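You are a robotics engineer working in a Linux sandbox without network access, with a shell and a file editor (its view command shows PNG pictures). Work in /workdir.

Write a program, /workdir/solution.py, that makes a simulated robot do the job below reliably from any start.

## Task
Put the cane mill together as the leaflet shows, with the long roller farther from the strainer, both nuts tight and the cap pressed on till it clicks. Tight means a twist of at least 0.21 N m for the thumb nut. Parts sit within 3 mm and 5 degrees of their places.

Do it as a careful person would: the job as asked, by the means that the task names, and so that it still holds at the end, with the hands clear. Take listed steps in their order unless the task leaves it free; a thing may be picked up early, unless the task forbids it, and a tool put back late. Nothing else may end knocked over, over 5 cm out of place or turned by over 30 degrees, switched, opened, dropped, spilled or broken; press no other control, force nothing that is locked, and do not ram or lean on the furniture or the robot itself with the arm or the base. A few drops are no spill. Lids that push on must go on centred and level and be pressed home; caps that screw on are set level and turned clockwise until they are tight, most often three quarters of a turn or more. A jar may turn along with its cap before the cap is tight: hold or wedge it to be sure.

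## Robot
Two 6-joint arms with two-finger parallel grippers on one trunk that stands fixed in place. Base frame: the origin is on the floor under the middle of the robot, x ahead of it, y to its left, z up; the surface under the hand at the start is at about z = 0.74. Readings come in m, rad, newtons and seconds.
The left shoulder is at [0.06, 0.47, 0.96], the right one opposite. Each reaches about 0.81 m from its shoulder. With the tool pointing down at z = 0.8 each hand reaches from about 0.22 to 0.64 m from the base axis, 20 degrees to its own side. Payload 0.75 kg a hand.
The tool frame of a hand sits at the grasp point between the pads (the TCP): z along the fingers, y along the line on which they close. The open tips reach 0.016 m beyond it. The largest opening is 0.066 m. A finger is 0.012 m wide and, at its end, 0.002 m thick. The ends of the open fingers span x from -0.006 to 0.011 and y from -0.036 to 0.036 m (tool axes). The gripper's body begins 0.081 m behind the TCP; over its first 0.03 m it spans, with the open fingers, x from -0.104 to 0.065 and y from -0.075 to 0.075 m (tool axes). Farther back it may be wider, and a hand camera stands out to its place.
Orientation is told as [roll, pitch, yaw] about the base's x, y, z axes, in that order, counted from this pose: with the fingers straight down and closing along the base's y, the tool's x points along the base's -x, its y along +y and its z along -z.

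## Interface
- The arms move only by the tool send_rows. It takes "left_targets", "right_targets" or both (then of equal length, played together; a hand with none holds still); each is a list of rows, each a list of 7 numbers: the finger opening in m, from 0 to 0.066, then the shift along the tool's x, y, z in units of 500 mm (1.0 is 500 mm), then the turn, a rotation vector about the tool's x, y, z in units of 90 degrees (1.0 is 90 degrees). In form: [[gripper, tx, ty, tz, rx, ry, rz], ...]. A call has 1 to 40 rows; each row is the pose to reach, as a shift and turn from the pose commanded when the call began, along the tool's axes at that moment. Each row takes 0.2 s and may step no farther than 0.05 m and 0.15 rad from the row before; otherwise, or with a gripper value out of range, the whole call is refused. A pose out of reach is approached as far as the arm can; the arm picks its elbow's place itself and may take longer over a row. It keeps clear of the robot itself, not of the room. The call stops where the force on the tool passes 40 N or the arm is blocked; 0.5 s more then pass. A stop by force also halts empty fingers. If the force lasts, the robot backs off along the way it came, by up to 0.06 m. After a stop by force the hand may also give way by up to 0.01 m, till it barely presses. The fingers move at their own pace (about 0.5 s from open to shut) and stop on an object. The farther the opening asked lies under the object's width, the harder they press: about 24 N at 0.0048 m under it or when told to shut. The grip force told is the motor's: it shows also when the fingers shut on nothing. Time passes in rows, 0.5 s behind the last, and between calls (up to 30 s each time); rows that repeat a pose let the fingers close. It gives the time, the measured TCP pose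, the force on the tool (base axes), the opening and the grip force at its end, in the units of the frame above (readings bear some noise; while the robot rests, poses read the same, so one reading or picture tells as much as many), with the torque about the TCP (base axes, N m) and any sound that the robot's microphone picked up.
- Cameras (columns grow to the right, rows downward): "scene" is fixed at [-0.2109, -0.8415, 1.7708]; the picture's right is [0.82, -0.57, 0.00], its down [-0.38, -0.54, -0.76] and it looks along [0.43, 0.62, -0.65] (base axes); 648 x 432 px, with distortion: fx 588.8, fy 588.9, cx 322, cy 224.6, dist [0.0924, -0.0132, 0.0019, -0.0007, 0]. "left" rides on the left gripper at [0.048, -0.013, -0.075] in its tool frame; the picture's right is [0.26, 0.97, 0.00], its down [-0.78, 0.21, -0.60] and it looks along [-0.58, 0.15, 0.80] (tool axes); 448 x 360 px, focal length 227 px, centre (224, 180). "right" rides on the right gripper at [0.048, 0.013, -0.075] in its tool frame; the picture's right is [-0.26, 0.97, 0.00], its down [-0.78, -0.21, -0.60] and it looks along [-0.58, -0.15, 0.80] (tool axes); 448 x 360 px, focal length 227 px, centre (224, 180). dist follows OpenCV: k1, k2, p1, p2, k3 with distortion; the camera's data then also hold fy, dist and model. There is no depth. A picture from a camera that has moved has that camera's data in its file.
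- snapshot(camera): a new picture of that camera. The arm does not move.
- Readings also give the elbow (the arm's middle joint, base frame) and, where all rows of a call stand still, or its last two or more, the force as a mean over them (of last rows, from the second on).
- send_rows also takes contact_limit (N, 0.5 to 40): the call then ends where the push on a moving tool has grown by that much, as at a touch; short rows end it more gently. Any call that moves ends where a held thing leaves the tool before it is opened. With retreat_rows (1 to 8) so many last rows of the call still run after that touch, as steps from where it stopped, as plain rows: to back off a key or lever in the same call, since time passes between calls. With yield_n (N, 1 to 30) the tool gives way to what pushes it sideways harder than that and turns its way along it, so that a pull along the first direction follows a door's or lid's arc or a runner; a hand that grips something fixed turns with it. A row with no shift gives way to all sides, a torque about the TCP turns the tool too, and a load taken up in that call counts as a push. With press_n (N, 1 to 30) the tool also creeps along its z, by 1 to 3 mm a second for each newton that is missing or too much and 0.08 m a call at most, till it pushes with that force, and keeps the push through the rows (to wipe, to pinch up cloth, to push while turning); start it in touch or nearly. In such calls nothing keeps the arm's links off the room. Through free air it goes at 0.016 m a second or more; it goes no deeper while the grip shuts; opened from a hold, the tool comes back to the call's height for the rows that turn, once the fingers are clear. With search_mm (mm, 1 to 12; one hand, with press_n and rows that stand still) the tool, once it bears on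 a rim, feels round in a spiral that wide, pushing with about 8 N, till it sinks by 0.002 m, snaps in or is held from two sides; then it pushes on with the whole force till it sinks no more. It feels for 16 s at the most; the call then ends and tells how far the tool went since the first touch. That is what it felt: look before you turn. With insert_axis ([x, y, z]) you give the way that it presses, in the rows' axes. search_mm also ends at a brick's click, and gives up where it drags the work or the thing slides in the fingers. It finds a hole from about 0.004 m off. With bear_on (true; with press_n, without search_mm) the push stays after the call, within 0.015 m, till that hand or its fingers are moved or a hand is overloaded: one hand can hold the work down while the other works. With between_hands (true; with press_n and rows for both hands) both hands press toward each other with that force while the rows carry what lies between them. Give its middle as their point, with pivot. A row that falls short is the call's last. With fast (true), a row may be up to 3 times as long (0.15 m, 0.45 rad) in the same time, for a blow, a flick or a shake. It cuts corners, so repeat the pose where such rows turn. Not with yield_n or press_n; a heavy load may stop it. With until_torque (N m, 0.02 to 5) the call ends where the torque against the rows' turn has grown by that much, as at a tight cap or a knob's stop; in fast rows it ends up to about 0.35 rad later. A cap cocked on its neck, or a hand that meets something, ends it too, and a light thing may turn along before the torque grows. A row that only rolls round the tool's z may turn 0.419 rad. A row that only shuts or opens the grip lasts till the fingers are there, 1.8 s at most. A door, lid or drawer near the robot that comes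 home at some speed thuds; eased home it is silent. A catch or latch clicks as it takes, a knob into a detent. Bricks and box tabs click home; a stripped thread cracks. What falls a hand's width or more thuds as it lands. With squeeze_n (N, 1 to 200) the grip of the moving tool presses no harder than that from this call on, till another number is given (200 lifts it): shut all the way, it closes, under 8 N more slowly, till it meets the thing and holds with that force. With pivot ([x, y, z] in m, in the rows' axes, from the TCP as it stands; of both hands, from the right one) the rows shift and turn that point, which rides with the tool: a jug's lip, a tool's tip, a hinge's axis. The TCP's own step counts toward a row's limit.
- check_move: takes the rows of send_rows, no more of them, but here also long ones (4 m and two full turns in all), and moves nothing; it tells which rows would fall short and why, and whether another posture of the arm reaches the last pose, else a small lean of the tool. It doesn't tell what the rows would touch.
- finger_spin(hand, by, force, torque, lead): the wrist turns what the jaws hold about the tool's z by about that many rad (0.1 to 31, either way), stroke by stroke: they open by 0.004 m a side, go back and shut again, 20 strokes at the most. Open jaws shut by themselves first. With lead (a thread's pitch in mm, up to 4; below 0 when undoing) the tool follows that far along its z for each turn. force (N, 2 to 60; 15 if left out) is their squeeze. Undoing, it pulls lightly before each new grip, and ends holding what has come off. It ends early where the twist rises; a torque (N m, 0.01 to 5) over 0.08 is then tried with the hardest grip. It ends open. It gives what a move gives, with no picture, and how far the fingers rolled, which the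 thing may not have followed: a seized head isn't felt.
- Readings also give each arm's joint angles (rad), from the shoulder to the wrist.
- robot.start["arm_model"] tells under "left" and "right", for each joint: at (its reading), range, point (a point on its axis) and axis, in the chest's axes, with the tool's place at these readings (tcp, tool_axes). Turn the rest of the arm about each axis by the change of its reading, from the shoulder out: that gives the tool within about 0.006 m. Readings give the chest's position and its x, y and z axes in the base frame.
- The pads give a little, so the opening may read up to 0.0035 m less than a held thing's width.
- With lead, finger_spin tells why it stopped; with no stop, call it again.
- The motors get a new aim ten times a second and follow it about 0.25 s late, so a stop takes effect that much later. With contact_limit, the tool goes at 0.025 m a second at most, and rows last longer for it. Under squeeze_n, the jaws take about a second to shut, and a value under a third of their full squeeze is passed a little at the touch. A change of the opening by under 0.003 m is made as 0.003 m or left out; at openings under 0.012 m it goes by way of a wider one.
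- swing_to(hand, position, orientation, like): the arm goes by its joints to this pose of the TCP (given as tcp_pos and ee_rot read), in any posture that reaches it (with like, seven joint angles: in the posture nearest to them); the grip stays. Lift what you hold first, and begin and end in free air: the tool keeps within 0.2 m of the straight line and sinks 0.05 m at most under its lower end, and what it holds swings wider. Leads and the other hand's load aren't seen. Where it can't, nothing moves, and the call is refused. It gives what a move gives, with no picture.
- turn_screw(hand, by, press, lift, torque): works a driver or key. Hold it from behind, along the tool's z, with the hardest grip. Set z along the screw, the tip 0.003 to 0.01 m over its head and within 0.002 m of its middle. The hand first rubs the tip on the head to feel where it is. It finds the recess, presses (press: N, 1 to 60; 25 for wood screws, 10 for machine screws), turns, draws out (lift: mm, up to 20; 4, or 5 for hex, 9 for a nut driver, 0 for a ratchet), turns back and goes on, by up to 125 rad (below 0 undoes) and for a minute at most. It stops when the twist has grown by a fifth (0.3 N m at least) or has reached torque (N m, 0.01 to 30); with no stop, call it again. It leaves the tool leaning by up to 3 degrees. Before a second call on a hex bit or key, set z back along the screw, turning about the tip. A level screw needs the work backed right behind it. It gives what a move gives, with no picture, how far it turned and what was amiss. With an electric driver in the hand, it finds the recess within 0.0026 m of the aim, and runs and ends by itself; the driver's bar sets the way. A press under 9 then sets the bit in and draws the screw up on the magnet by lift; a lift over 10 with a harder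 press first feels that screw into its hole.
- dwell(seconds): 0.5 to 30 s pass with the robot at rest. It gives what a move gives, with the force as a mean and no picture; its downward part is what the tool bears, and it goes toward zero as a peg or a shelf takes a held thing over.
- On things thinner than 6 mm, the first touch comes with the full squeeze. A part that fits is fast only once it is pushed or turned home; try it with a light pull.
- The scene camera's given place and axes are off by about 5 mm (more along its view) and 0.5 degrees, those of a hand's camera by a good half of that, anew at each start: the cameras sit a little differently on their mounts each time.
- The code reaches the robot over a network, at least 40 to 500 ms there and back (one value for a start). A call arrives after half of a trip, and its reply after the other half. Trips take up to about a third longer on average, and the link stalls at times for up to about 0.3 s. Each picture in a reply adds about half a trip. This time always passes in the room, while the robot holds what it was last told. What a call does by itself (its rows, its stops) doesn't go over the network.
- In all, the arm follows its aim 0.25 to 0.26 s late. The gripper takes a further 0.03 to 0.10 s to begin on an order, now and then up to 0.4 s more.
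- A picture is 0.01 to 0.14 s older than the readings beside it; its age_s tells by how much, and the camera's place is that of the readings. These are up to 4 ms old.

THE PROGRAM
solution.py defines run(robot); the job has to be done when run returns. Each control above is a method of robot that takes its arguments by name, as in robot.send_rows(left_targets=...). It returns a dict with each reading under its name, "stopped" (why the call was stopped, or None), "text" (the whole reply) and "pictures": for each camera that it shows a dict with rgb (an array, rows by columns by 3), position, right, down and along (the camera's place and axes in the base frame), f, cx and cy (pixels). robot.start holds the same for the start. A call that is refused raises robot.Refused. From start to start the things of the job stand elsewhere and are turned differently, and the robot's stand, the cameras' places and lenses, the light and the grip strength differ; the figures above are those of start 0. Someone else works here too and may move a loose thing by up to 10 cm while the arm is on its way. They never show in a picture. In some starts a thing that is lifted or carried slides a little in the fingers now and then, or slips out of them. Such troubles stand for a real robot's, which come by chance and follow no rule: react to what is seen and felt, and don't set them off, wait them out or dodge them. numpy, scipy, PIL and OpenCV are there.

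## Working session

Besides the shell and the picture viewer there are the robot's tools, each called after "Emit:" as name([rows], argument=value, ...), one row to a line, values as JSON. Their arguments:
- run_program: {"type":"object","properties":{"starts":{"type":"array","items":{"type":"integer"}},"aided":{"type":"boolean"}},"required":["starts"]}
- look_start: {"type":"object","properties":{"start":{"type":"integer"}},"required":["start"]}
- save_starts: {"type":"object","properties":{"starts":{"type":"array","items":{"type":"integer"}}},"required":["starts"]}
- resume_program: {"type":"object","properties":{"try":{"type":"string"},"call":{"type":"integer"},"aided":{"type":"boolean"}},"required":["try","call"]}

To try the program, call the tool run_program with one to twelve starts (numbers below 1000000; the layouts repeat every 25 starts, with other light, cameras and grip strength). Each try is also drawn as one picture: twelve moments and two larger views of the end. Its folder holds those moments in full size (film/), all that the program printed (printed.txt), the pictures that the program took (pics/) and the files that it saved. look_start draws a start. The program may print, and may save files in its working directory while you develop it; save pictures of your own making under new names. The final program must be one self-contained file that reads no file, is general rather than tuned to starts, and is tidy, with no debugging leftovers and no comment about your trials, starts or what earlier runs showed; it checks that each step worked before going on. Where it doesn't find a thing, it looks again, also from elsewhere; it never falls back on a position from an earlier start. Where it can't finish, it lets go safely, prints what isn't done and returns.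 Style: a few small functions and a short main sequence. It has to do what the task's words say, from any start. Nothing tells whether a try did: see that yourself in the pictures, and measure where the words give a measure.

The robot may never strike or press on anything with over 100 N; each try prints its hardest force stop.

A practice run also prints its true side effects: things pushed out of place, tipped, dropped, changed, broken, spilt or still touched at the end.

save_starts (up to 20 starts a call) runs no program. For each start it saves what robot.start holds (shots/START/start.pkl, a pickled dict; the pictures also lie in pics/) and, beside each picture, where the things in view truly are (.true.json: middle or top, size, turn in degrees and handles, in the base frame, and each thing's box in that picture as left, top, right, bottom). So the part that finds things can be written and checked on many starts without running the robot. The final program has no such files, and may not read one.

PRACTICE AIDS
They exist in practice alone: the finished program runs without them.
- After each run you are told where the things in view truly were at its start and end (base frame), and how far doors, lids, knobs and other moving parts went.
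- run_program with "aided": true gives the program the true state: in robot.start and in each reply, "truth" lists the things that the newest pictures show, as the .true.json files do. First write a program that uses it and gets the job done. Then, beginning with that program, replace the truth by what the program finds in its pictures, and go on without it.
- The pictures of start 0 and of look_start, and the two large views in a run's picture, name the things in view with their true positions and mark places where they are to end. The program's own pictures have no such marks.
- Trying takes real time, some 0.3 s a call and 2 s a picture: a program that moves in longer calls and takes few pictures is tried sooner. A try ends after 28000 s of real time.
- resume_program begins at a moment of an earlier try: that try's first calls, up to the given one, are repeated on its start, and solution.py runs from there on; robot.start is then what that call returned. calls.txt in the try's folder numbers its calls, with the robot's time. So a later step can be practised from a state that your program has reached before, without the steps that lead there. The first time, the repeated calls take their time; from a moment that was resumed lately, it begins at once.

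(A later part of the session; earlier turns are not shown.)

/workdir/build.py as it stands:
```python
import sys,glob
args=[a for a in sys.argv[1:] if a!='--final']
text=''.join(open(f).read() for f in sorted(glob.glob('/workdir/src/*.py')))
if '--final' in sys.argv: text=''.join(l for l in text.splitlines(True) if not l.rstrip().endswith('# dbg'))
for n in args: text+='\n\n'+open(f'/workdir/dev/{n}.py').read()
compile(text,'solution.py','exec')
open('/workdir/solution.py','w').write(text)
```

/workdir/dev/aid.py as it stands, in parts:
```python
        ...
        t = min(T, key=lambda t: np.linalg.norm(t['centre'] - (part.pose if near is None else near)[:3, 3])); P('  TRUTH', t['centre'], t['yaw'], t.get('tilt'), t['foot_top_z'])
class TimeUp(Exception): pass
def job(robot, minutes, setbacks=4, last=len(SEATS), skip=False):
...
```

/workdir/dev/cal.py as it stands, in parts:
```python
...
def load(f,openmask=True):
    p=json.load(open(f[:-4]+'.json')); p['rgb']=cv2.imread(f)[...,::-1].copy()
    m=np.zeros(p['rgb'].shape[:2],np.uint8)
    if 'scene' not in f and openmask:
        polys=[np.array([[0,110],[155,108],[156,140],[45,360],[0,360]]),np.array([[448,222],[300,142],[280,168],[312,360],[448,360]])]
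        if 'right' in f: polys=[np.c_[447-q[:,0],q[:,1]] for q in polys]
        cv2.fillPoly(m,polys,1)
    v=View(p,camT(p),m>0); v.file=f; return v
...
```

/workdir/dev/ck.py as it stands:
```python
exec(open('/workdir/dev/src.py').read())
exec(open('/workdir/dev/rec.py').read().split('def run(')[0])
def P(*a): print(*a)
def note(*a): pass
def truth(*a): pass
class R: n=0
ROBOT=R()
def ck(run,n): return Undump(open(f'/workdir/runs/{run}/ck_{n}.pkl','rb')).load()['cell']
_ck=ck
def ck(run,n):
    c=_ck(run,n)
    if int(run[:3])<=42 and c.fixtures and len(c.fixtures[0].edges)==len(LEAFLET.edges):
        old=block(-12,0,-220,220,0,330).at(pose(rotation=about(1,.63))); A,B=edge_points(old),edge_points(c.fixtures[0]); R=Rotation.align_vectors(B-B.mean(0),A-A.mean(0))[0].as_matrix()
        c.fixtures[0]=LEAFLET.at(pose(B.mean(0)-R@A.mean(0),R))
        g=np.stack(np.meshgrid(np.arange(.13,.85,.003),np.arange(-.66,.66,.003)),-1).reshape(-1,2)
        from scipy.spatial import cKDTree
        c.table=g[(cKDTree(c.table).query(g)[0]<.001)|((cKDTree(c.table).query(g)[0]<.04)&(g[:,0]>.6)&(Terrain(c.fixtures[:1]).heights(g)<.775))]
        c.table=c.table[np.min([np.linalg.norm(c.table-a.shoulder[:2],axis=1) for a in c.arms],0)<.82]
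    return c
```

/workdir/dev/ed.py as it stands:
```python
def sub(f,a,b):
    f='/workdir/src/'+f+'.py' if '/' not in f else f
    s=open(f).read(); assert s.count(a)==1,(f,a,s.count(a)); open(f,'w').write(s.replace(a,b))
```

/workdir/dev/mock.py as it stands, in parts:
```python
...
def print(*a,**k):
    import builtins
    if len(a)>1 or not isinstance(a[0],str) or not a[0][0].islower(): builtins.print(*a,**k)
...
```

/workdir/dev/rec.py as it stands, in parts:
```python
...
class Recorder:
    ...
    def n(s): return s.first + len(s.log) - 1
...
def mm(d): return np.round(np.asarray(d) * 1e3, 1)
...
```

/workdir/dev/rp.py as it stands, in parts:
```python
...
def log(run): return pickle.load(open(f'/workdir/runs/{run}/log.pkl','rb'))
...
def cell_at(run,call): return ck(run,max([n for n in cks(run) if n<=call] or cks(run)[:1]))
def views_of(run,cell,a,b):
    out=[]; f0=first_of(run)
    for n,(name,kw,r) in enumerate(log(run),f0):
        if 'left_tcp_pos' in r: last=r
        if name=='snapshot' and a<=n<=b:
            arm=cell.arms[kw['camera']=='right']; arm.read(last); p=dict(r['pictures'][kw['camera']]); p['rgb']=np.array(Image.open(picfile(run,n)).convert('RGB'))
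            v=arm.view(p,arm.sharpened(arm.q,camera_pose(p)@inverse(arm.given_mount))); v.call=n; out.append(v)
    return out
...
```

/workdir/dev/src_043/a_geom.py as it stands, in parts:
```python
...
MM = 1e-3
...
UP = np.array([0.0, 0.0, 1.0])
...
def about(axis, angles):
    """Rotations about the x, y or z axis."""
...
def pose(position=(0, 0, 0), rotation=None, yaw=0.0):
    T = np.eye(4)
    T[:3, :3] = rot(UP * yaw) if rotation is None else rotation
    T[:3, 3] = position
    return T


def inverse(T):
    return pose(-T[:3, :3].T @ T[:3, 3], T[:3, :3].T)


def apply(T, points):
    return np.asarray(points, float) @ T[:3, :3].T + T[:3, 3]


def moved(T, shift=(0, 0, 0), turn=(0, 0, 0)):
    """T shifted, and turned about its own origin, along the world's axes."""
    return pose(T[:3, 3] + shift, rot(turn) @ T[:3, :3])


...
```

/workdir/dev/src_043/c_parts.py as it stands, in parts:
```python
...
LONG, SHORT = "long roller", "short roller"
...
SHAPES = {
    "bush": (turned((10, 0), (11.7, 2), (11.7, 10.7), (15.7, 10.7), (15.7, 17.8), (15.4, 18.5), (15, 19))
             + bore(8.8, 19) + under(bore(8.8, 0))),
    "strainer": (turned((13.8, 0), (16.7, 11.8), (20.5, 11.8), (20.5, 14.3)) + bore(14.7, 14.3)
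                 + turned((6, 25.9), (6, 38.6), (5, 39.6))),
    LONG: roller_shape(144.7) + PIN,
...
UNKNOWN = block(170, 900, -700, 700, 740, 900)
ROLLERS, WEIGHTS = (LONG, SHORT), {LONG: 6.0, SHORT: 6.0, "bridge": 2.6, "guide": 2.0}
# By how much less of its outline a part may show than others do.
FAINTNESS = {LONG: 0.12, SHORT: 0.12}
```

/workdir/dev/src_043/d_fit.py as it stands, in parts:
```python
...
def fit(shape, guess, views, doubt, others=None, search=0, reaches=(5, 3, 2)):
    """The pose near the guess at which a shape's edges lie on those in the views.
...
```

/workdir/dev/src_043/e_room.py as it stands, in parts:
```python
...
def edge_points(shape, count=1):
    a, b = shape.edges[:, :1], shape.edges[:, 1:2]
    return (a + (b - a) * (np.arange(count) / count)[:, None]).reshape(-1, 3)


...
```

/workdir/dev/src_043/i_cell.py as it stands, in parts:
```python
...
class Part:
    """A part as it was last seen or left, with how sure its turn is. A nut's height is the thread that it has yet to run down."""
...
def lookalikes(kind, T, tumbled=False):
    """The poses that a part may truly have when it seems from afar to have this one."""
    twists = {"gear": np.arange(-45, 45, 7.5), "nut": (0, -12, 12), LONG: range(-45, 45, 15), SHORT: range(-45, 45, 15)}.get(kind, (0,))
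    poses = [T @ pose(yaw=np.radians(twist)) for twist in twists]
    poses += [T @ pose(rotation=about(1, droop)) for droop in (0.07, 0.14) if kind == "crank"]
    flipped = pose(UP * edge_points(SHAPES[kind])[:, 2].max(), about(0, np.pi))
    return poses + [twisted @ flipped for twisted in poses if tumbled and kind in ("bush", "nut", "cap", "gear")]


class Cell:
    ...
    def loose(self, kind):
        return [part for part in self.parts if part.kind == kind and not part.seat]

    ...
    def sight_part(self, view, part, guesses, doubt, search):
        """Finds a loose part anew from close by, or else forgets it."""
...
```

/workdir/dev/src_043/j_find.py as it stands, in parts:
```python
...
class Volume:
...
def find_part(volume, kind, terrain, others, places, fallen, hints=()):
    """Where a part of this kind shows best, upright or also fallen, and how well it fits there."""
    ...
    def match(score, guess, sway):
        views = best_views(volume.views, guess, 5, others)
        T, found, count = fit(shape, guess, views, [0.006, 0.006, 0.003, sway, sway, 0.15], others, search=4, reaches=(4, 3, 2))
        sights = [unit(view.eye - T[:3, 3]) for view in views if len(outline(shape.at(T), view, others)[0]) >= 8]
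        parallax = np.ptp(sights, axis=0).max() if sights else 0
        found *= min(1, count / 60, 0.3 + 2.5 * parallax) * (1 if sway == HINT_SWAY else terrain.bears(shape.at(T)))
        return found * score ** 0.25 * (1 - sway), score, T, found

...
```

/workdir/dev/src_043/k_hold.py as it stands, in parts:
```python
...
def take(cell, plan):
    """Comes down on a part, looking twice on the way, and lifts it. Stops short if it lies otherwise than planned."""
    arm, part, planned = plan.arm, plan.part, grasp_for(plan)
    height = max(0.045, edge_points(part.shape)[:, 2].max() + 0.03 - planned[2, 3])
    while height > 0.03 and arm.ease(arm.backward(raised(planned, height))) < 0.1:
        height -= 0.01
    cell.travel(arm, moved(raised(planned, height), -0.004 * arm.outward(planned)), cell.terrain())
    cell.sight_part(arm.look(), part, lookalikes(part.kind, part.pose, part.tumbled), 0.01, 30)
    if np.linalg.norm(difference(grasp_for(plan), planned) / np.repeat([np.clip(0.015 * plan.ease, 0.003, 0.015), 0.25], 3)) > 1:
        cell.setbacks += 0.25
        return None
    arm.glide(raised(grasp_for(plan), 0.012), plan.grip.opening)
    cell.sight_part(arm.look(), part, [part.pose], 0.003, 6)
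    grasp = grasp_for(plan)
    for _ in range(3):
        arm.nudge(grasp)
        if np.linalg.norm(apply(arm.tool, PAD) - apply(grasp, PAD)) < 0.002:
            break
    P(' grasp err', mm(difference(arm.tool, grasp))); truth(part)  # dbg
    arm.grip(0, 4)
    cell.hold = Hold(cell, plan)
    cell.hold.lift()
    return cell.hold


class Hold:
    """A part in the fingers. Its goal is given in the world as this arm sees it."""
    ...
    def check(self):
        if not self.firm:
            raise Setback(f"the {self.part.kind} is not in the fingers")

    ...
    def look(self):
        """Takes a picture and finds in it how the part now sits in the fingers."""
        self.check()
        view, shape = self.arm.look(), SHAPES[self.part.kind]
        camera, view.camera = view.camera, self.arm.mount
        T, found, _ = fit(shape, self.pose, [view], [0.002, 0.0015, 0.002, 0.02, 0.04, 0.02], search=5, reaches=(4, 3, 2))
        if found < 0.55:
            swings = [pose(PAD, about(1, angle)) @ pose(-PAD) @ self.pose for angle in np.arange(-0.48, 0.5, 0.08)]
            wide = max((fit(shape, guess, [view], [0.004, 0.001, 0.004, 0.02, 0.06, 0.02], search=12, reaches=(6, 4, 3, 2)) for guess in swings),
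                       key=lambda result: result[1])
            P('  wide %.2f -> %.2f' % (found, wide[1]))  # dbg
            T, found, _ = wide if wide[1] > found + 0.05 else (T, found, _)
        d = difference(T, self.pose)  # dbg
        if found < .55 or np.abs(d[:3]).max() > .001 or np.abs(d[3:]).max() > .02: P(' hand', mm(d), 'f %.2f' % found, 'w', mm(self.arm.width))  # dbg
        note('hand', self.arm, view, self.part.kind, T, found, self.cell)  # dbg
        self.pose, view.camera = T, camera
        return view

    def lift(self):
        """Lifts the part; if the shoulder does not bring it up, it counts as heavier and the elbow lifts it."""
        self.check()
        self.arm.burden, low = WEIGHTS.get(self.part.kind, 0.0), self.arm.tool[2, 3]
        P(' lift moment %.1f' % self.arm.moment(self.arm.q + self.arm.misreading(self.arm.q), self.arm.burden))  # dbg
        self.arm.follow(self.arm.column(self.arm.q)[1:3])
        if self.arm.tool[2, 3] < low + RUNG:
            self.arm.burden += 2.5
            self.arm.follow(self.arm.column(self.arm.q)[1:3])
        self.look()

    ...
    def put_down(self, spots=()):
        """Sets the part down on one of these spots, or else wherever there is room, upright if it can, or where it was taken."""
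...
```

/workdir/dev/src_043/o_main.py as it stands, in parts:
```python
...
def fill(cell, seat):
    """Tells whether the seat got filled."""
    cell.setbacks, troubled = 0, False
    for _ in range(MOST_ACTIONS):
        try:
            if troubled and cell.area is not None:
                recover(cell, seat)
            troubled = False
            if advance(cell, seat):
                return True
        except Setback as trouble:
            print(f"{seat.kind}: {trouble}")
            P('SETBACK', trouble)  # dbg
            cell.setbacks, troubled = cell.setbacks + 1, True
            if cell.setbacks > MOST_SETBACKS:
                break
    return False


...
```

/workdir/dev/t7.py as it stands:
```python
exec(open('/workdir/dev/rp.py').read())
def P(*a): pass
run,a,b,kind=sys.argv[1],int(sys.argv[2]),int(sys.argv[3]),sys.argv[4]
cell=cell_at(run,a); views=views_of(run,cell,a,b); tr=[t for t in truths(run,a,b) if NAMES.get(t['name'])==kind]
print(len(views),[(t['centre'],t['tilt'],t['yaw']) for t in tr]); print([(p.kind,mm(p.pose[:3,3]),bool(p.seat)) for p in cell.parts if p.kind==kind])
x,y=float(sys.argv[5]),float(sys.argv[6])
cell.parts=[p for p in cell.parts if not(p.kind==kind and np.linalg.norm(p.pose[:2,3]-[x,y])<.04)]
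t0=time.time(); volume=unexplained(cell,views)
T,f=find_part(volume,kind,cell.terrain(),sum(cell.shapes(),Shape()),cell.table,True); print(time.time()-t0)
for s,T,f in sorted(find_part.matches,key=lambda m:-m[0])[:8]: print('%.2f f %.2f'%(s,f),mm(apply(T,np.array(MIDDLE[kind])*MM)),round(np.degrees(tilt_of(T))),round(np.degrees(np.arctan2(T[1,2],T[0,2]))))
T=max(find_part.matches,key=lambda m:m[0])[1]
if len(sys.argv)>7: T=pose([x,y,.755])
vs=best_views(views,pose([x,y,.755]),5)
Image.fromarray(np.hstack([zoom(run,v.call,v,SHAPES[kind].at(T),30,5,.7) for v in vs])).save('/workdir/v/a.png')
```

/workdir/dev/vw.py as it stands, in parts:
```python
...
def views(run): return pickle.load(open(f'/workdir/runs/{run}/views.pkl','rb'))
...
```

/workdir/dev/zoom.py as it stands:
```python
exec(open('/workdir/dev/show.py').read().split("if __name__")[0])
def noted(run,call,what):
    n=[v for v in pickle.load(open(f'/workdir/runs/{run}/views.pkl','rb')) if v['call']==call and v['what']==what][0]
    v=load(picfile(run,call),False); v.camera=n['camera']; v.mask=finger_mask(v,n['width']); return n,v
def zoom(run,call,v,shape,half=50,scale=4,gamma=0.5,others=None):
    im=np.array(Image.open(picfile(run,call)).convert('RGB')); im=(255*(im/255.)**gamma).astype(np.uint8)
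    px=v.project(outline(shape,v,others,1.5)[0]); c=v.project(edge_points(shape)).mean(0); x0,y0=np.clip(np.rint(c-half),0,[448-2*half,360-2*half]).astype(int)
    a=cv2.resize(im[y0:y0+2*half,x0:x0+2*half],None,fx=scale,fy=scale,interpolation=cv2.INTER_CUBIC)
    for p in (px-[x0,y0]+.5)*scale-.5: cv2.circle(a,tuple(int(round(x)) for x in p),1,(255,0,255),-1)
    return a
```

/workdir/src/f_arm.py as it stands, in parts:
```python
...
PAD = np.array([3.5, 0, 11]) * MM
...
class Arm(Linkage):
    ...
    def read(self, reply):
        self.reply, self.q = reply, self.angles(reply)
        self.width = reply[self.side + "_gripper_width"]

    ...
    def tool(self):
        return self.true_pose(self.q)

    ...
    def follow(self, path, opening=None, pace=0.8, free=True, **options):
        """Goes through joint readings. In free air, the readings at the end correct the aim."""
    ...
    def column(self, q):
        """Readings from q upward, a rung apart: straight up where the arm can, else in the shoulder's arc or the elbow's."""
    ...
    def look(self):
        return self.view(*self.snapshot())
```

```bash
cd /workdir && python - <<'E'
import sys; sys.path.insert(0,'dev')
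from ed import sub
sub('i_cell','''    flipped = pose(UP * edge_points(SHAPES[kind])[:, 2].max(), about(0, np.pi))
    return poses + [twisted @ flipped for twisted in poses if tumbled and kind in ("bush", "nut", "cap", "gear")]
''','''    flipped = pose(UP * (2 * ROLLER_MIDDLE if kind in ROLLERS else edge_points(SHAPES[kind])[:, 2].max()), about(0, np.pi))
    reversible = abs(T[2, 2]) < 0.9 if kind in ROLLERS else tumbled and kind in ("bush", "nut", "cap", "gear")
    return poses + [twisted @ flipped for twisted in poses if reversible]
''')
sub('c_parts','''ROLLERS, WEIGHTS = (LONG, SHORT), {LONG: 6.0, SHORT: 6.0, "bridge": 2.6, "guide": 2.0}
''','''ROLLERS, ROLLER_MIDDLE = (LONG, SHORT), 49.6 * MM
WEIGHTS = {LONG: 6.0, SHORT: 6.0, "bridge": 2.6, "guide": 2.0}
''')
sub('k_hold','''            swings = [pose(PAD, about(1, angle)) @ pose(-PAD) @ self.pose for angle in np.arange(-0.48, 0.5, 0.08)]
            wide = max((fit(shape, guess, [view], [0.004, 0.001, 0.004, 0.02, 0.06, 0.02], search=12, reaches=(6, 4, 3, 2)) for guess in swings),
                       key=lambda result: result[1])
''','''            swings = [pose(PAD, about(1, angle)) @ pose(-PAD) @ self.pose for angle in np.arange(-0.64, 0.65, 0.08)]
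            slides = [moved(self.pose, -slide * self.arm.tool[2, :3]) for slide in np.arange(0.006, 0.04, 0.006)]
            wide = max((fit(shape, guess, [view], [0.004, 0.001, 0.004, 0.02, 0.06, 0.02], search=12, reaches=(6, 4, 3, 2))
                        for guess in swings + slides), key=lambda result: result[1])
''')
sub('k_hold','''    cell.hold = Hold(cell, plan)
    cell.hold.lift()
    return cell.hold
''','''    cell.hold = Hold(cell, plan)
    if cell.hold.lift() > 0.01:
        cell.setbacks += 0.5
        cell.hold.put_down(part.pose[None])
    return cell.hold
''')
sub('k_hold','''    """Comes down on a part, looking twice on the way, and lifts it. Stops short if it lies otherwise than planned."""
''','''    """Comes down on a part, looking twice on the way, and lifts it.

    Gives no hold if the part lies otherwise than planned, or has slid in the fingers and is put back.
    """
''')
sub('k_hold','''        """Lifts the part; if the shoulder does not bring it up, it counts as heavier and the elbow lifts it."""
        self.check()
''','''        """Lifts the part and tells how far it slid. If the shoulder does not bring it up, it counts as heavier and the elbow lifts it."""
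        self.check()
        held = apply(inverse(self.pose), PAD)
''')
sub('k_hold','''            self.arm.follow(self.arm.column(self.arm.q)[1:3])
        self.look()
''','''            self.arm.follow(self.arm.column(self.arm.q)[1:3])
        self.look()
        P(' slid', mm(np.linalg.norm(apply(self.pose, held) - PAD)))  # dbg
        return np.linalg.norm(apply(self.pose, held) - PAD)
''')
sub('o_main','''        except Setback as trouble:
            print(f"{seat.kind}: {trouble}")
            P('SETBACK', trouble)  # dbg
''','''        except Exception as trouble:
            print(f"{seat.kind}: {trouble}")
            P('SETBACK', trouble if isinstance(trouble, Setback) else traceback.format_exc().replace(chr(10), '|'))  # dbg
''')
sub('o_main','''        except Setback as trouble:
            print(f"withdrawing''','''        except Exception as trouble:
            print(f"withdrawing''')
sub('/workdir/dev/aid.py','class TimeUp(Exception)','class TimeUp(BaseException)')
E
cat > dev/t17.py <<'E'
exec(open('/workdir/dev/rp.py').read())
def P(*a): print(*a)
def note(*a): pass
run='043_start105'; cell=cell_at(run,266); v=views_of(run,cell,270,270)[0]; part=cell.loose(SHORT)[0]
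print(np.round(part.pose,3))
cell.sight_part(v,part,lookalikes(part.kind,part.pose,part.tumbled),.01,30); print(np.round(part.pose,3))
# slides
import types
for run,call in [('043_start113',251),('042_start121',313),('042_start121',269),('042_start118',377),('043_start118',490)]:
    V=pickle.load(open(f'/workdir/runs/{run}/views.pkl','rb')); cell=cell_at(run,call-8); v=views_of(run,cell,call,call)[0]; arm=v.arm
    tab=[n for n in V if n['what']=='table' and n['call']<call][-1]; L=log(run); 
    a=copy.copy(arm); a.read(L[call-2][2]); h=Hold.__new__(Hold); h.cell=cell; h.arm=arm; h.part=Part(tab['kind'],tab['T']); h.pose=inverse(a.tool)@tab['T']; h.check=lambda:0; arm.look=lambda v=v:v
    held=apply(inverse(h.pose),PAD); h.look(); print(run,'slid',mm(np.linalg.norm(apply(h.pose,held)-PAD)))
E
python dev/t17.py
```

```text
[[ 0.   0.3  1.   0.5]
 [ 0.1  0.9 -0.3  0.2]
 [-1.   0.1  0.   0.8]
 [ 0.   0.   0.   1. ]]
 see [   93.7   -29.1    -1.9  -377.9 -1198.6  2876.1] f 0.39
[[ 0.2 -0.2 -1.   0.6]
 [ 0.6 -0.7  0.3  0.2]
 [-0.8 -0.6  0.   0.8]
 [ 0.   0.   0.   1. ]]
  wide 0.22 -> 0.59
 hand [21.3 -0.3 37.   3.5 -3.7  3.9] f 0.59 w 14.3
043_start113 slid 42.7
  wide 0.18 -> 0.54
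 hand [ -57.2   -0.9   30.4    8.3 -704.5  -14.4] f 0.54 w 15.6
042_start121 slid 2.3
  wide 0.18 -> 0.60
 hand [ -53.5    0.1   29.3  -21.1 -661.7  -41.3] f 0.60 w 15.6
042_start121 slid 3.1
  wide 0.13 -> 0.43
 hand [ -43.7    0.1   33.3   -3.9 -585.9   -6.5] f 0.43 w 15.6
042_start118 slid 3.2
  wide 0.27 -> 0.64
 hand [ -38.    -1.8   26.   -10.9 -484.8  -20.7] f 0.64 w 15.6
043_start118 slid 3.3
```

```bash
cd /workdir && grep -n "roller" runs/043_start105/dbg.txt | head -12 | cut -c1-120; python - <<'E'
import sys; sys.path.insert(0,'dev')
from ed import sub
sub('i_cell','''    flipped = pose(UP * (2 * ROLLER_MIDDLE if kind in ROLLERS else edge_points(SHAPES[kind])[:, 2].max()), about(0, np.pi))
''','')
sub('i_cell','[twisted @ flipped for twisted in poses if reversible]','[twisted @ end_for_end(kind) for twisted in poses if reversible]')
sub('i_cell','''def lookalikes(''','''def end_for_end(kind):
    """The turn that leaves a part's bulk where it is, the other way up."""
    return pose(UP * (2 * ROLLER_MIDDLE if kind in ROLLERS else edge_points(SHAPES[kind])[:, 2].max()), about(0, np.pi))


def lookalikes(''')
sub('j_find','''    find_part.matches =''','''    if fallen and kind in ROLLERS:
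        matches += [match(score, T @ pose(-middle) @ end_for_end(kind) @ pose(middle), 0.15)
                    for _, score, T, _ in sorted(matches, key=lambda result: result[0])[-2:]]
    find_part.matches =''')
E
python dev/t7.py 043_start105 1 110 "short roller" 0.493 0.216 2>&1 | tail -12
```

```text
15:77  found short roller False f 0.52 [287.3 208.7 739.4] 0
16:77  found long roller False f 0.52 [287.3 208.7 739.4] 0
22:77  found short roller False f 0.52 [287.3 208.7 739.4] 0
23:77  found long roller False f 0.13 [322.9 539.1 739.6] 0
25:77  found long roller True f 0.38 [553.3 195.7 759.2] 80
27:92  found long roller True f 0.35 [ 647.1 -536.   825.8] 95
29:150  found long roller False f 0.19 [513.6 187.3 737.6] 0
30:150  found long roller False f 0.19 [513.6 187.3 737.6] 0
31:150  found long roller True f 0.46 [554.2 193.2 761.1] 89
110:265 ===== short roller left RELAY score 0.55 w 47.5 from [460.4 223.7 762.7] tilts [10, 80] t 565.7
126:284 ===== short roller left seat score 1.41 w 47.5 from [481.8 190.3 740. ] tilts [41, 41] t 870.2
129:288 SETBACK the short roller is not where it was
44 [([0.493, 0.216, 0.764], 90, -108.0)]
[('short roller', array([460.4, 223.7, 762.7]), False)]
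13.619142532348633
0.31 f 0.52 [493.6 213.2 763.1] 90 163
0.23 f 0.35 [495.1 217.5 762.6] 89 166
0.22 f 0.36 [520.5 204.9 764.1] 90 -18
0.18 f 0.28 [522.  209.1 757.9] 92 -18
0.17 f 0.29 [504.6 214.3 778.4] 57 162
0.17 f 0.28 [502.3 220.8 768.1] 108 159
0.17 f 0.30 [494.9 212.8 762.3] 93 -19
0.17 f 0.29 [519.5 212.9 764.5] 89 158
```

```bash
cd /workdir && cat dev/all.sh; sed -n 32,33p runs/043_start105/dbg.txt | cut -c1-100; timeout 200 sh dev/all.sh 1 2>&1 | tail -5 | cut -c1-200
```

```text
export OMP_NUM_THREADS=1 OPENBLAS_NUM_THREADS=1
cd /workdir; echo "$@" | tr ' ' '\n' | timeout 570 xargs -P2 -I{} sh -c 'python dev/mock.py {} > /tmp/out{}.txt 2>&1'
for s in "$@"; do cut -c1-170 /tmp/out$s.txt | sed 's/survey.*missing \[\]//; s/calls.*cpu/cpu/'; done
166   closer f 0.38 [460.4 223.7 762.7] 90
166 #ck 0 real 604
## 1  sim 1835 cpu 45 MB 260
```

```bash
cd /workdir && printf 'def experiment(r): job(r, 80, 5)\n' > dev/x23.py && python build.py rec world aid x23 && rm -f dev/stop && rm -rf dev/src_044 && cp -r src dev/src_044
```

```text
(no output)
```

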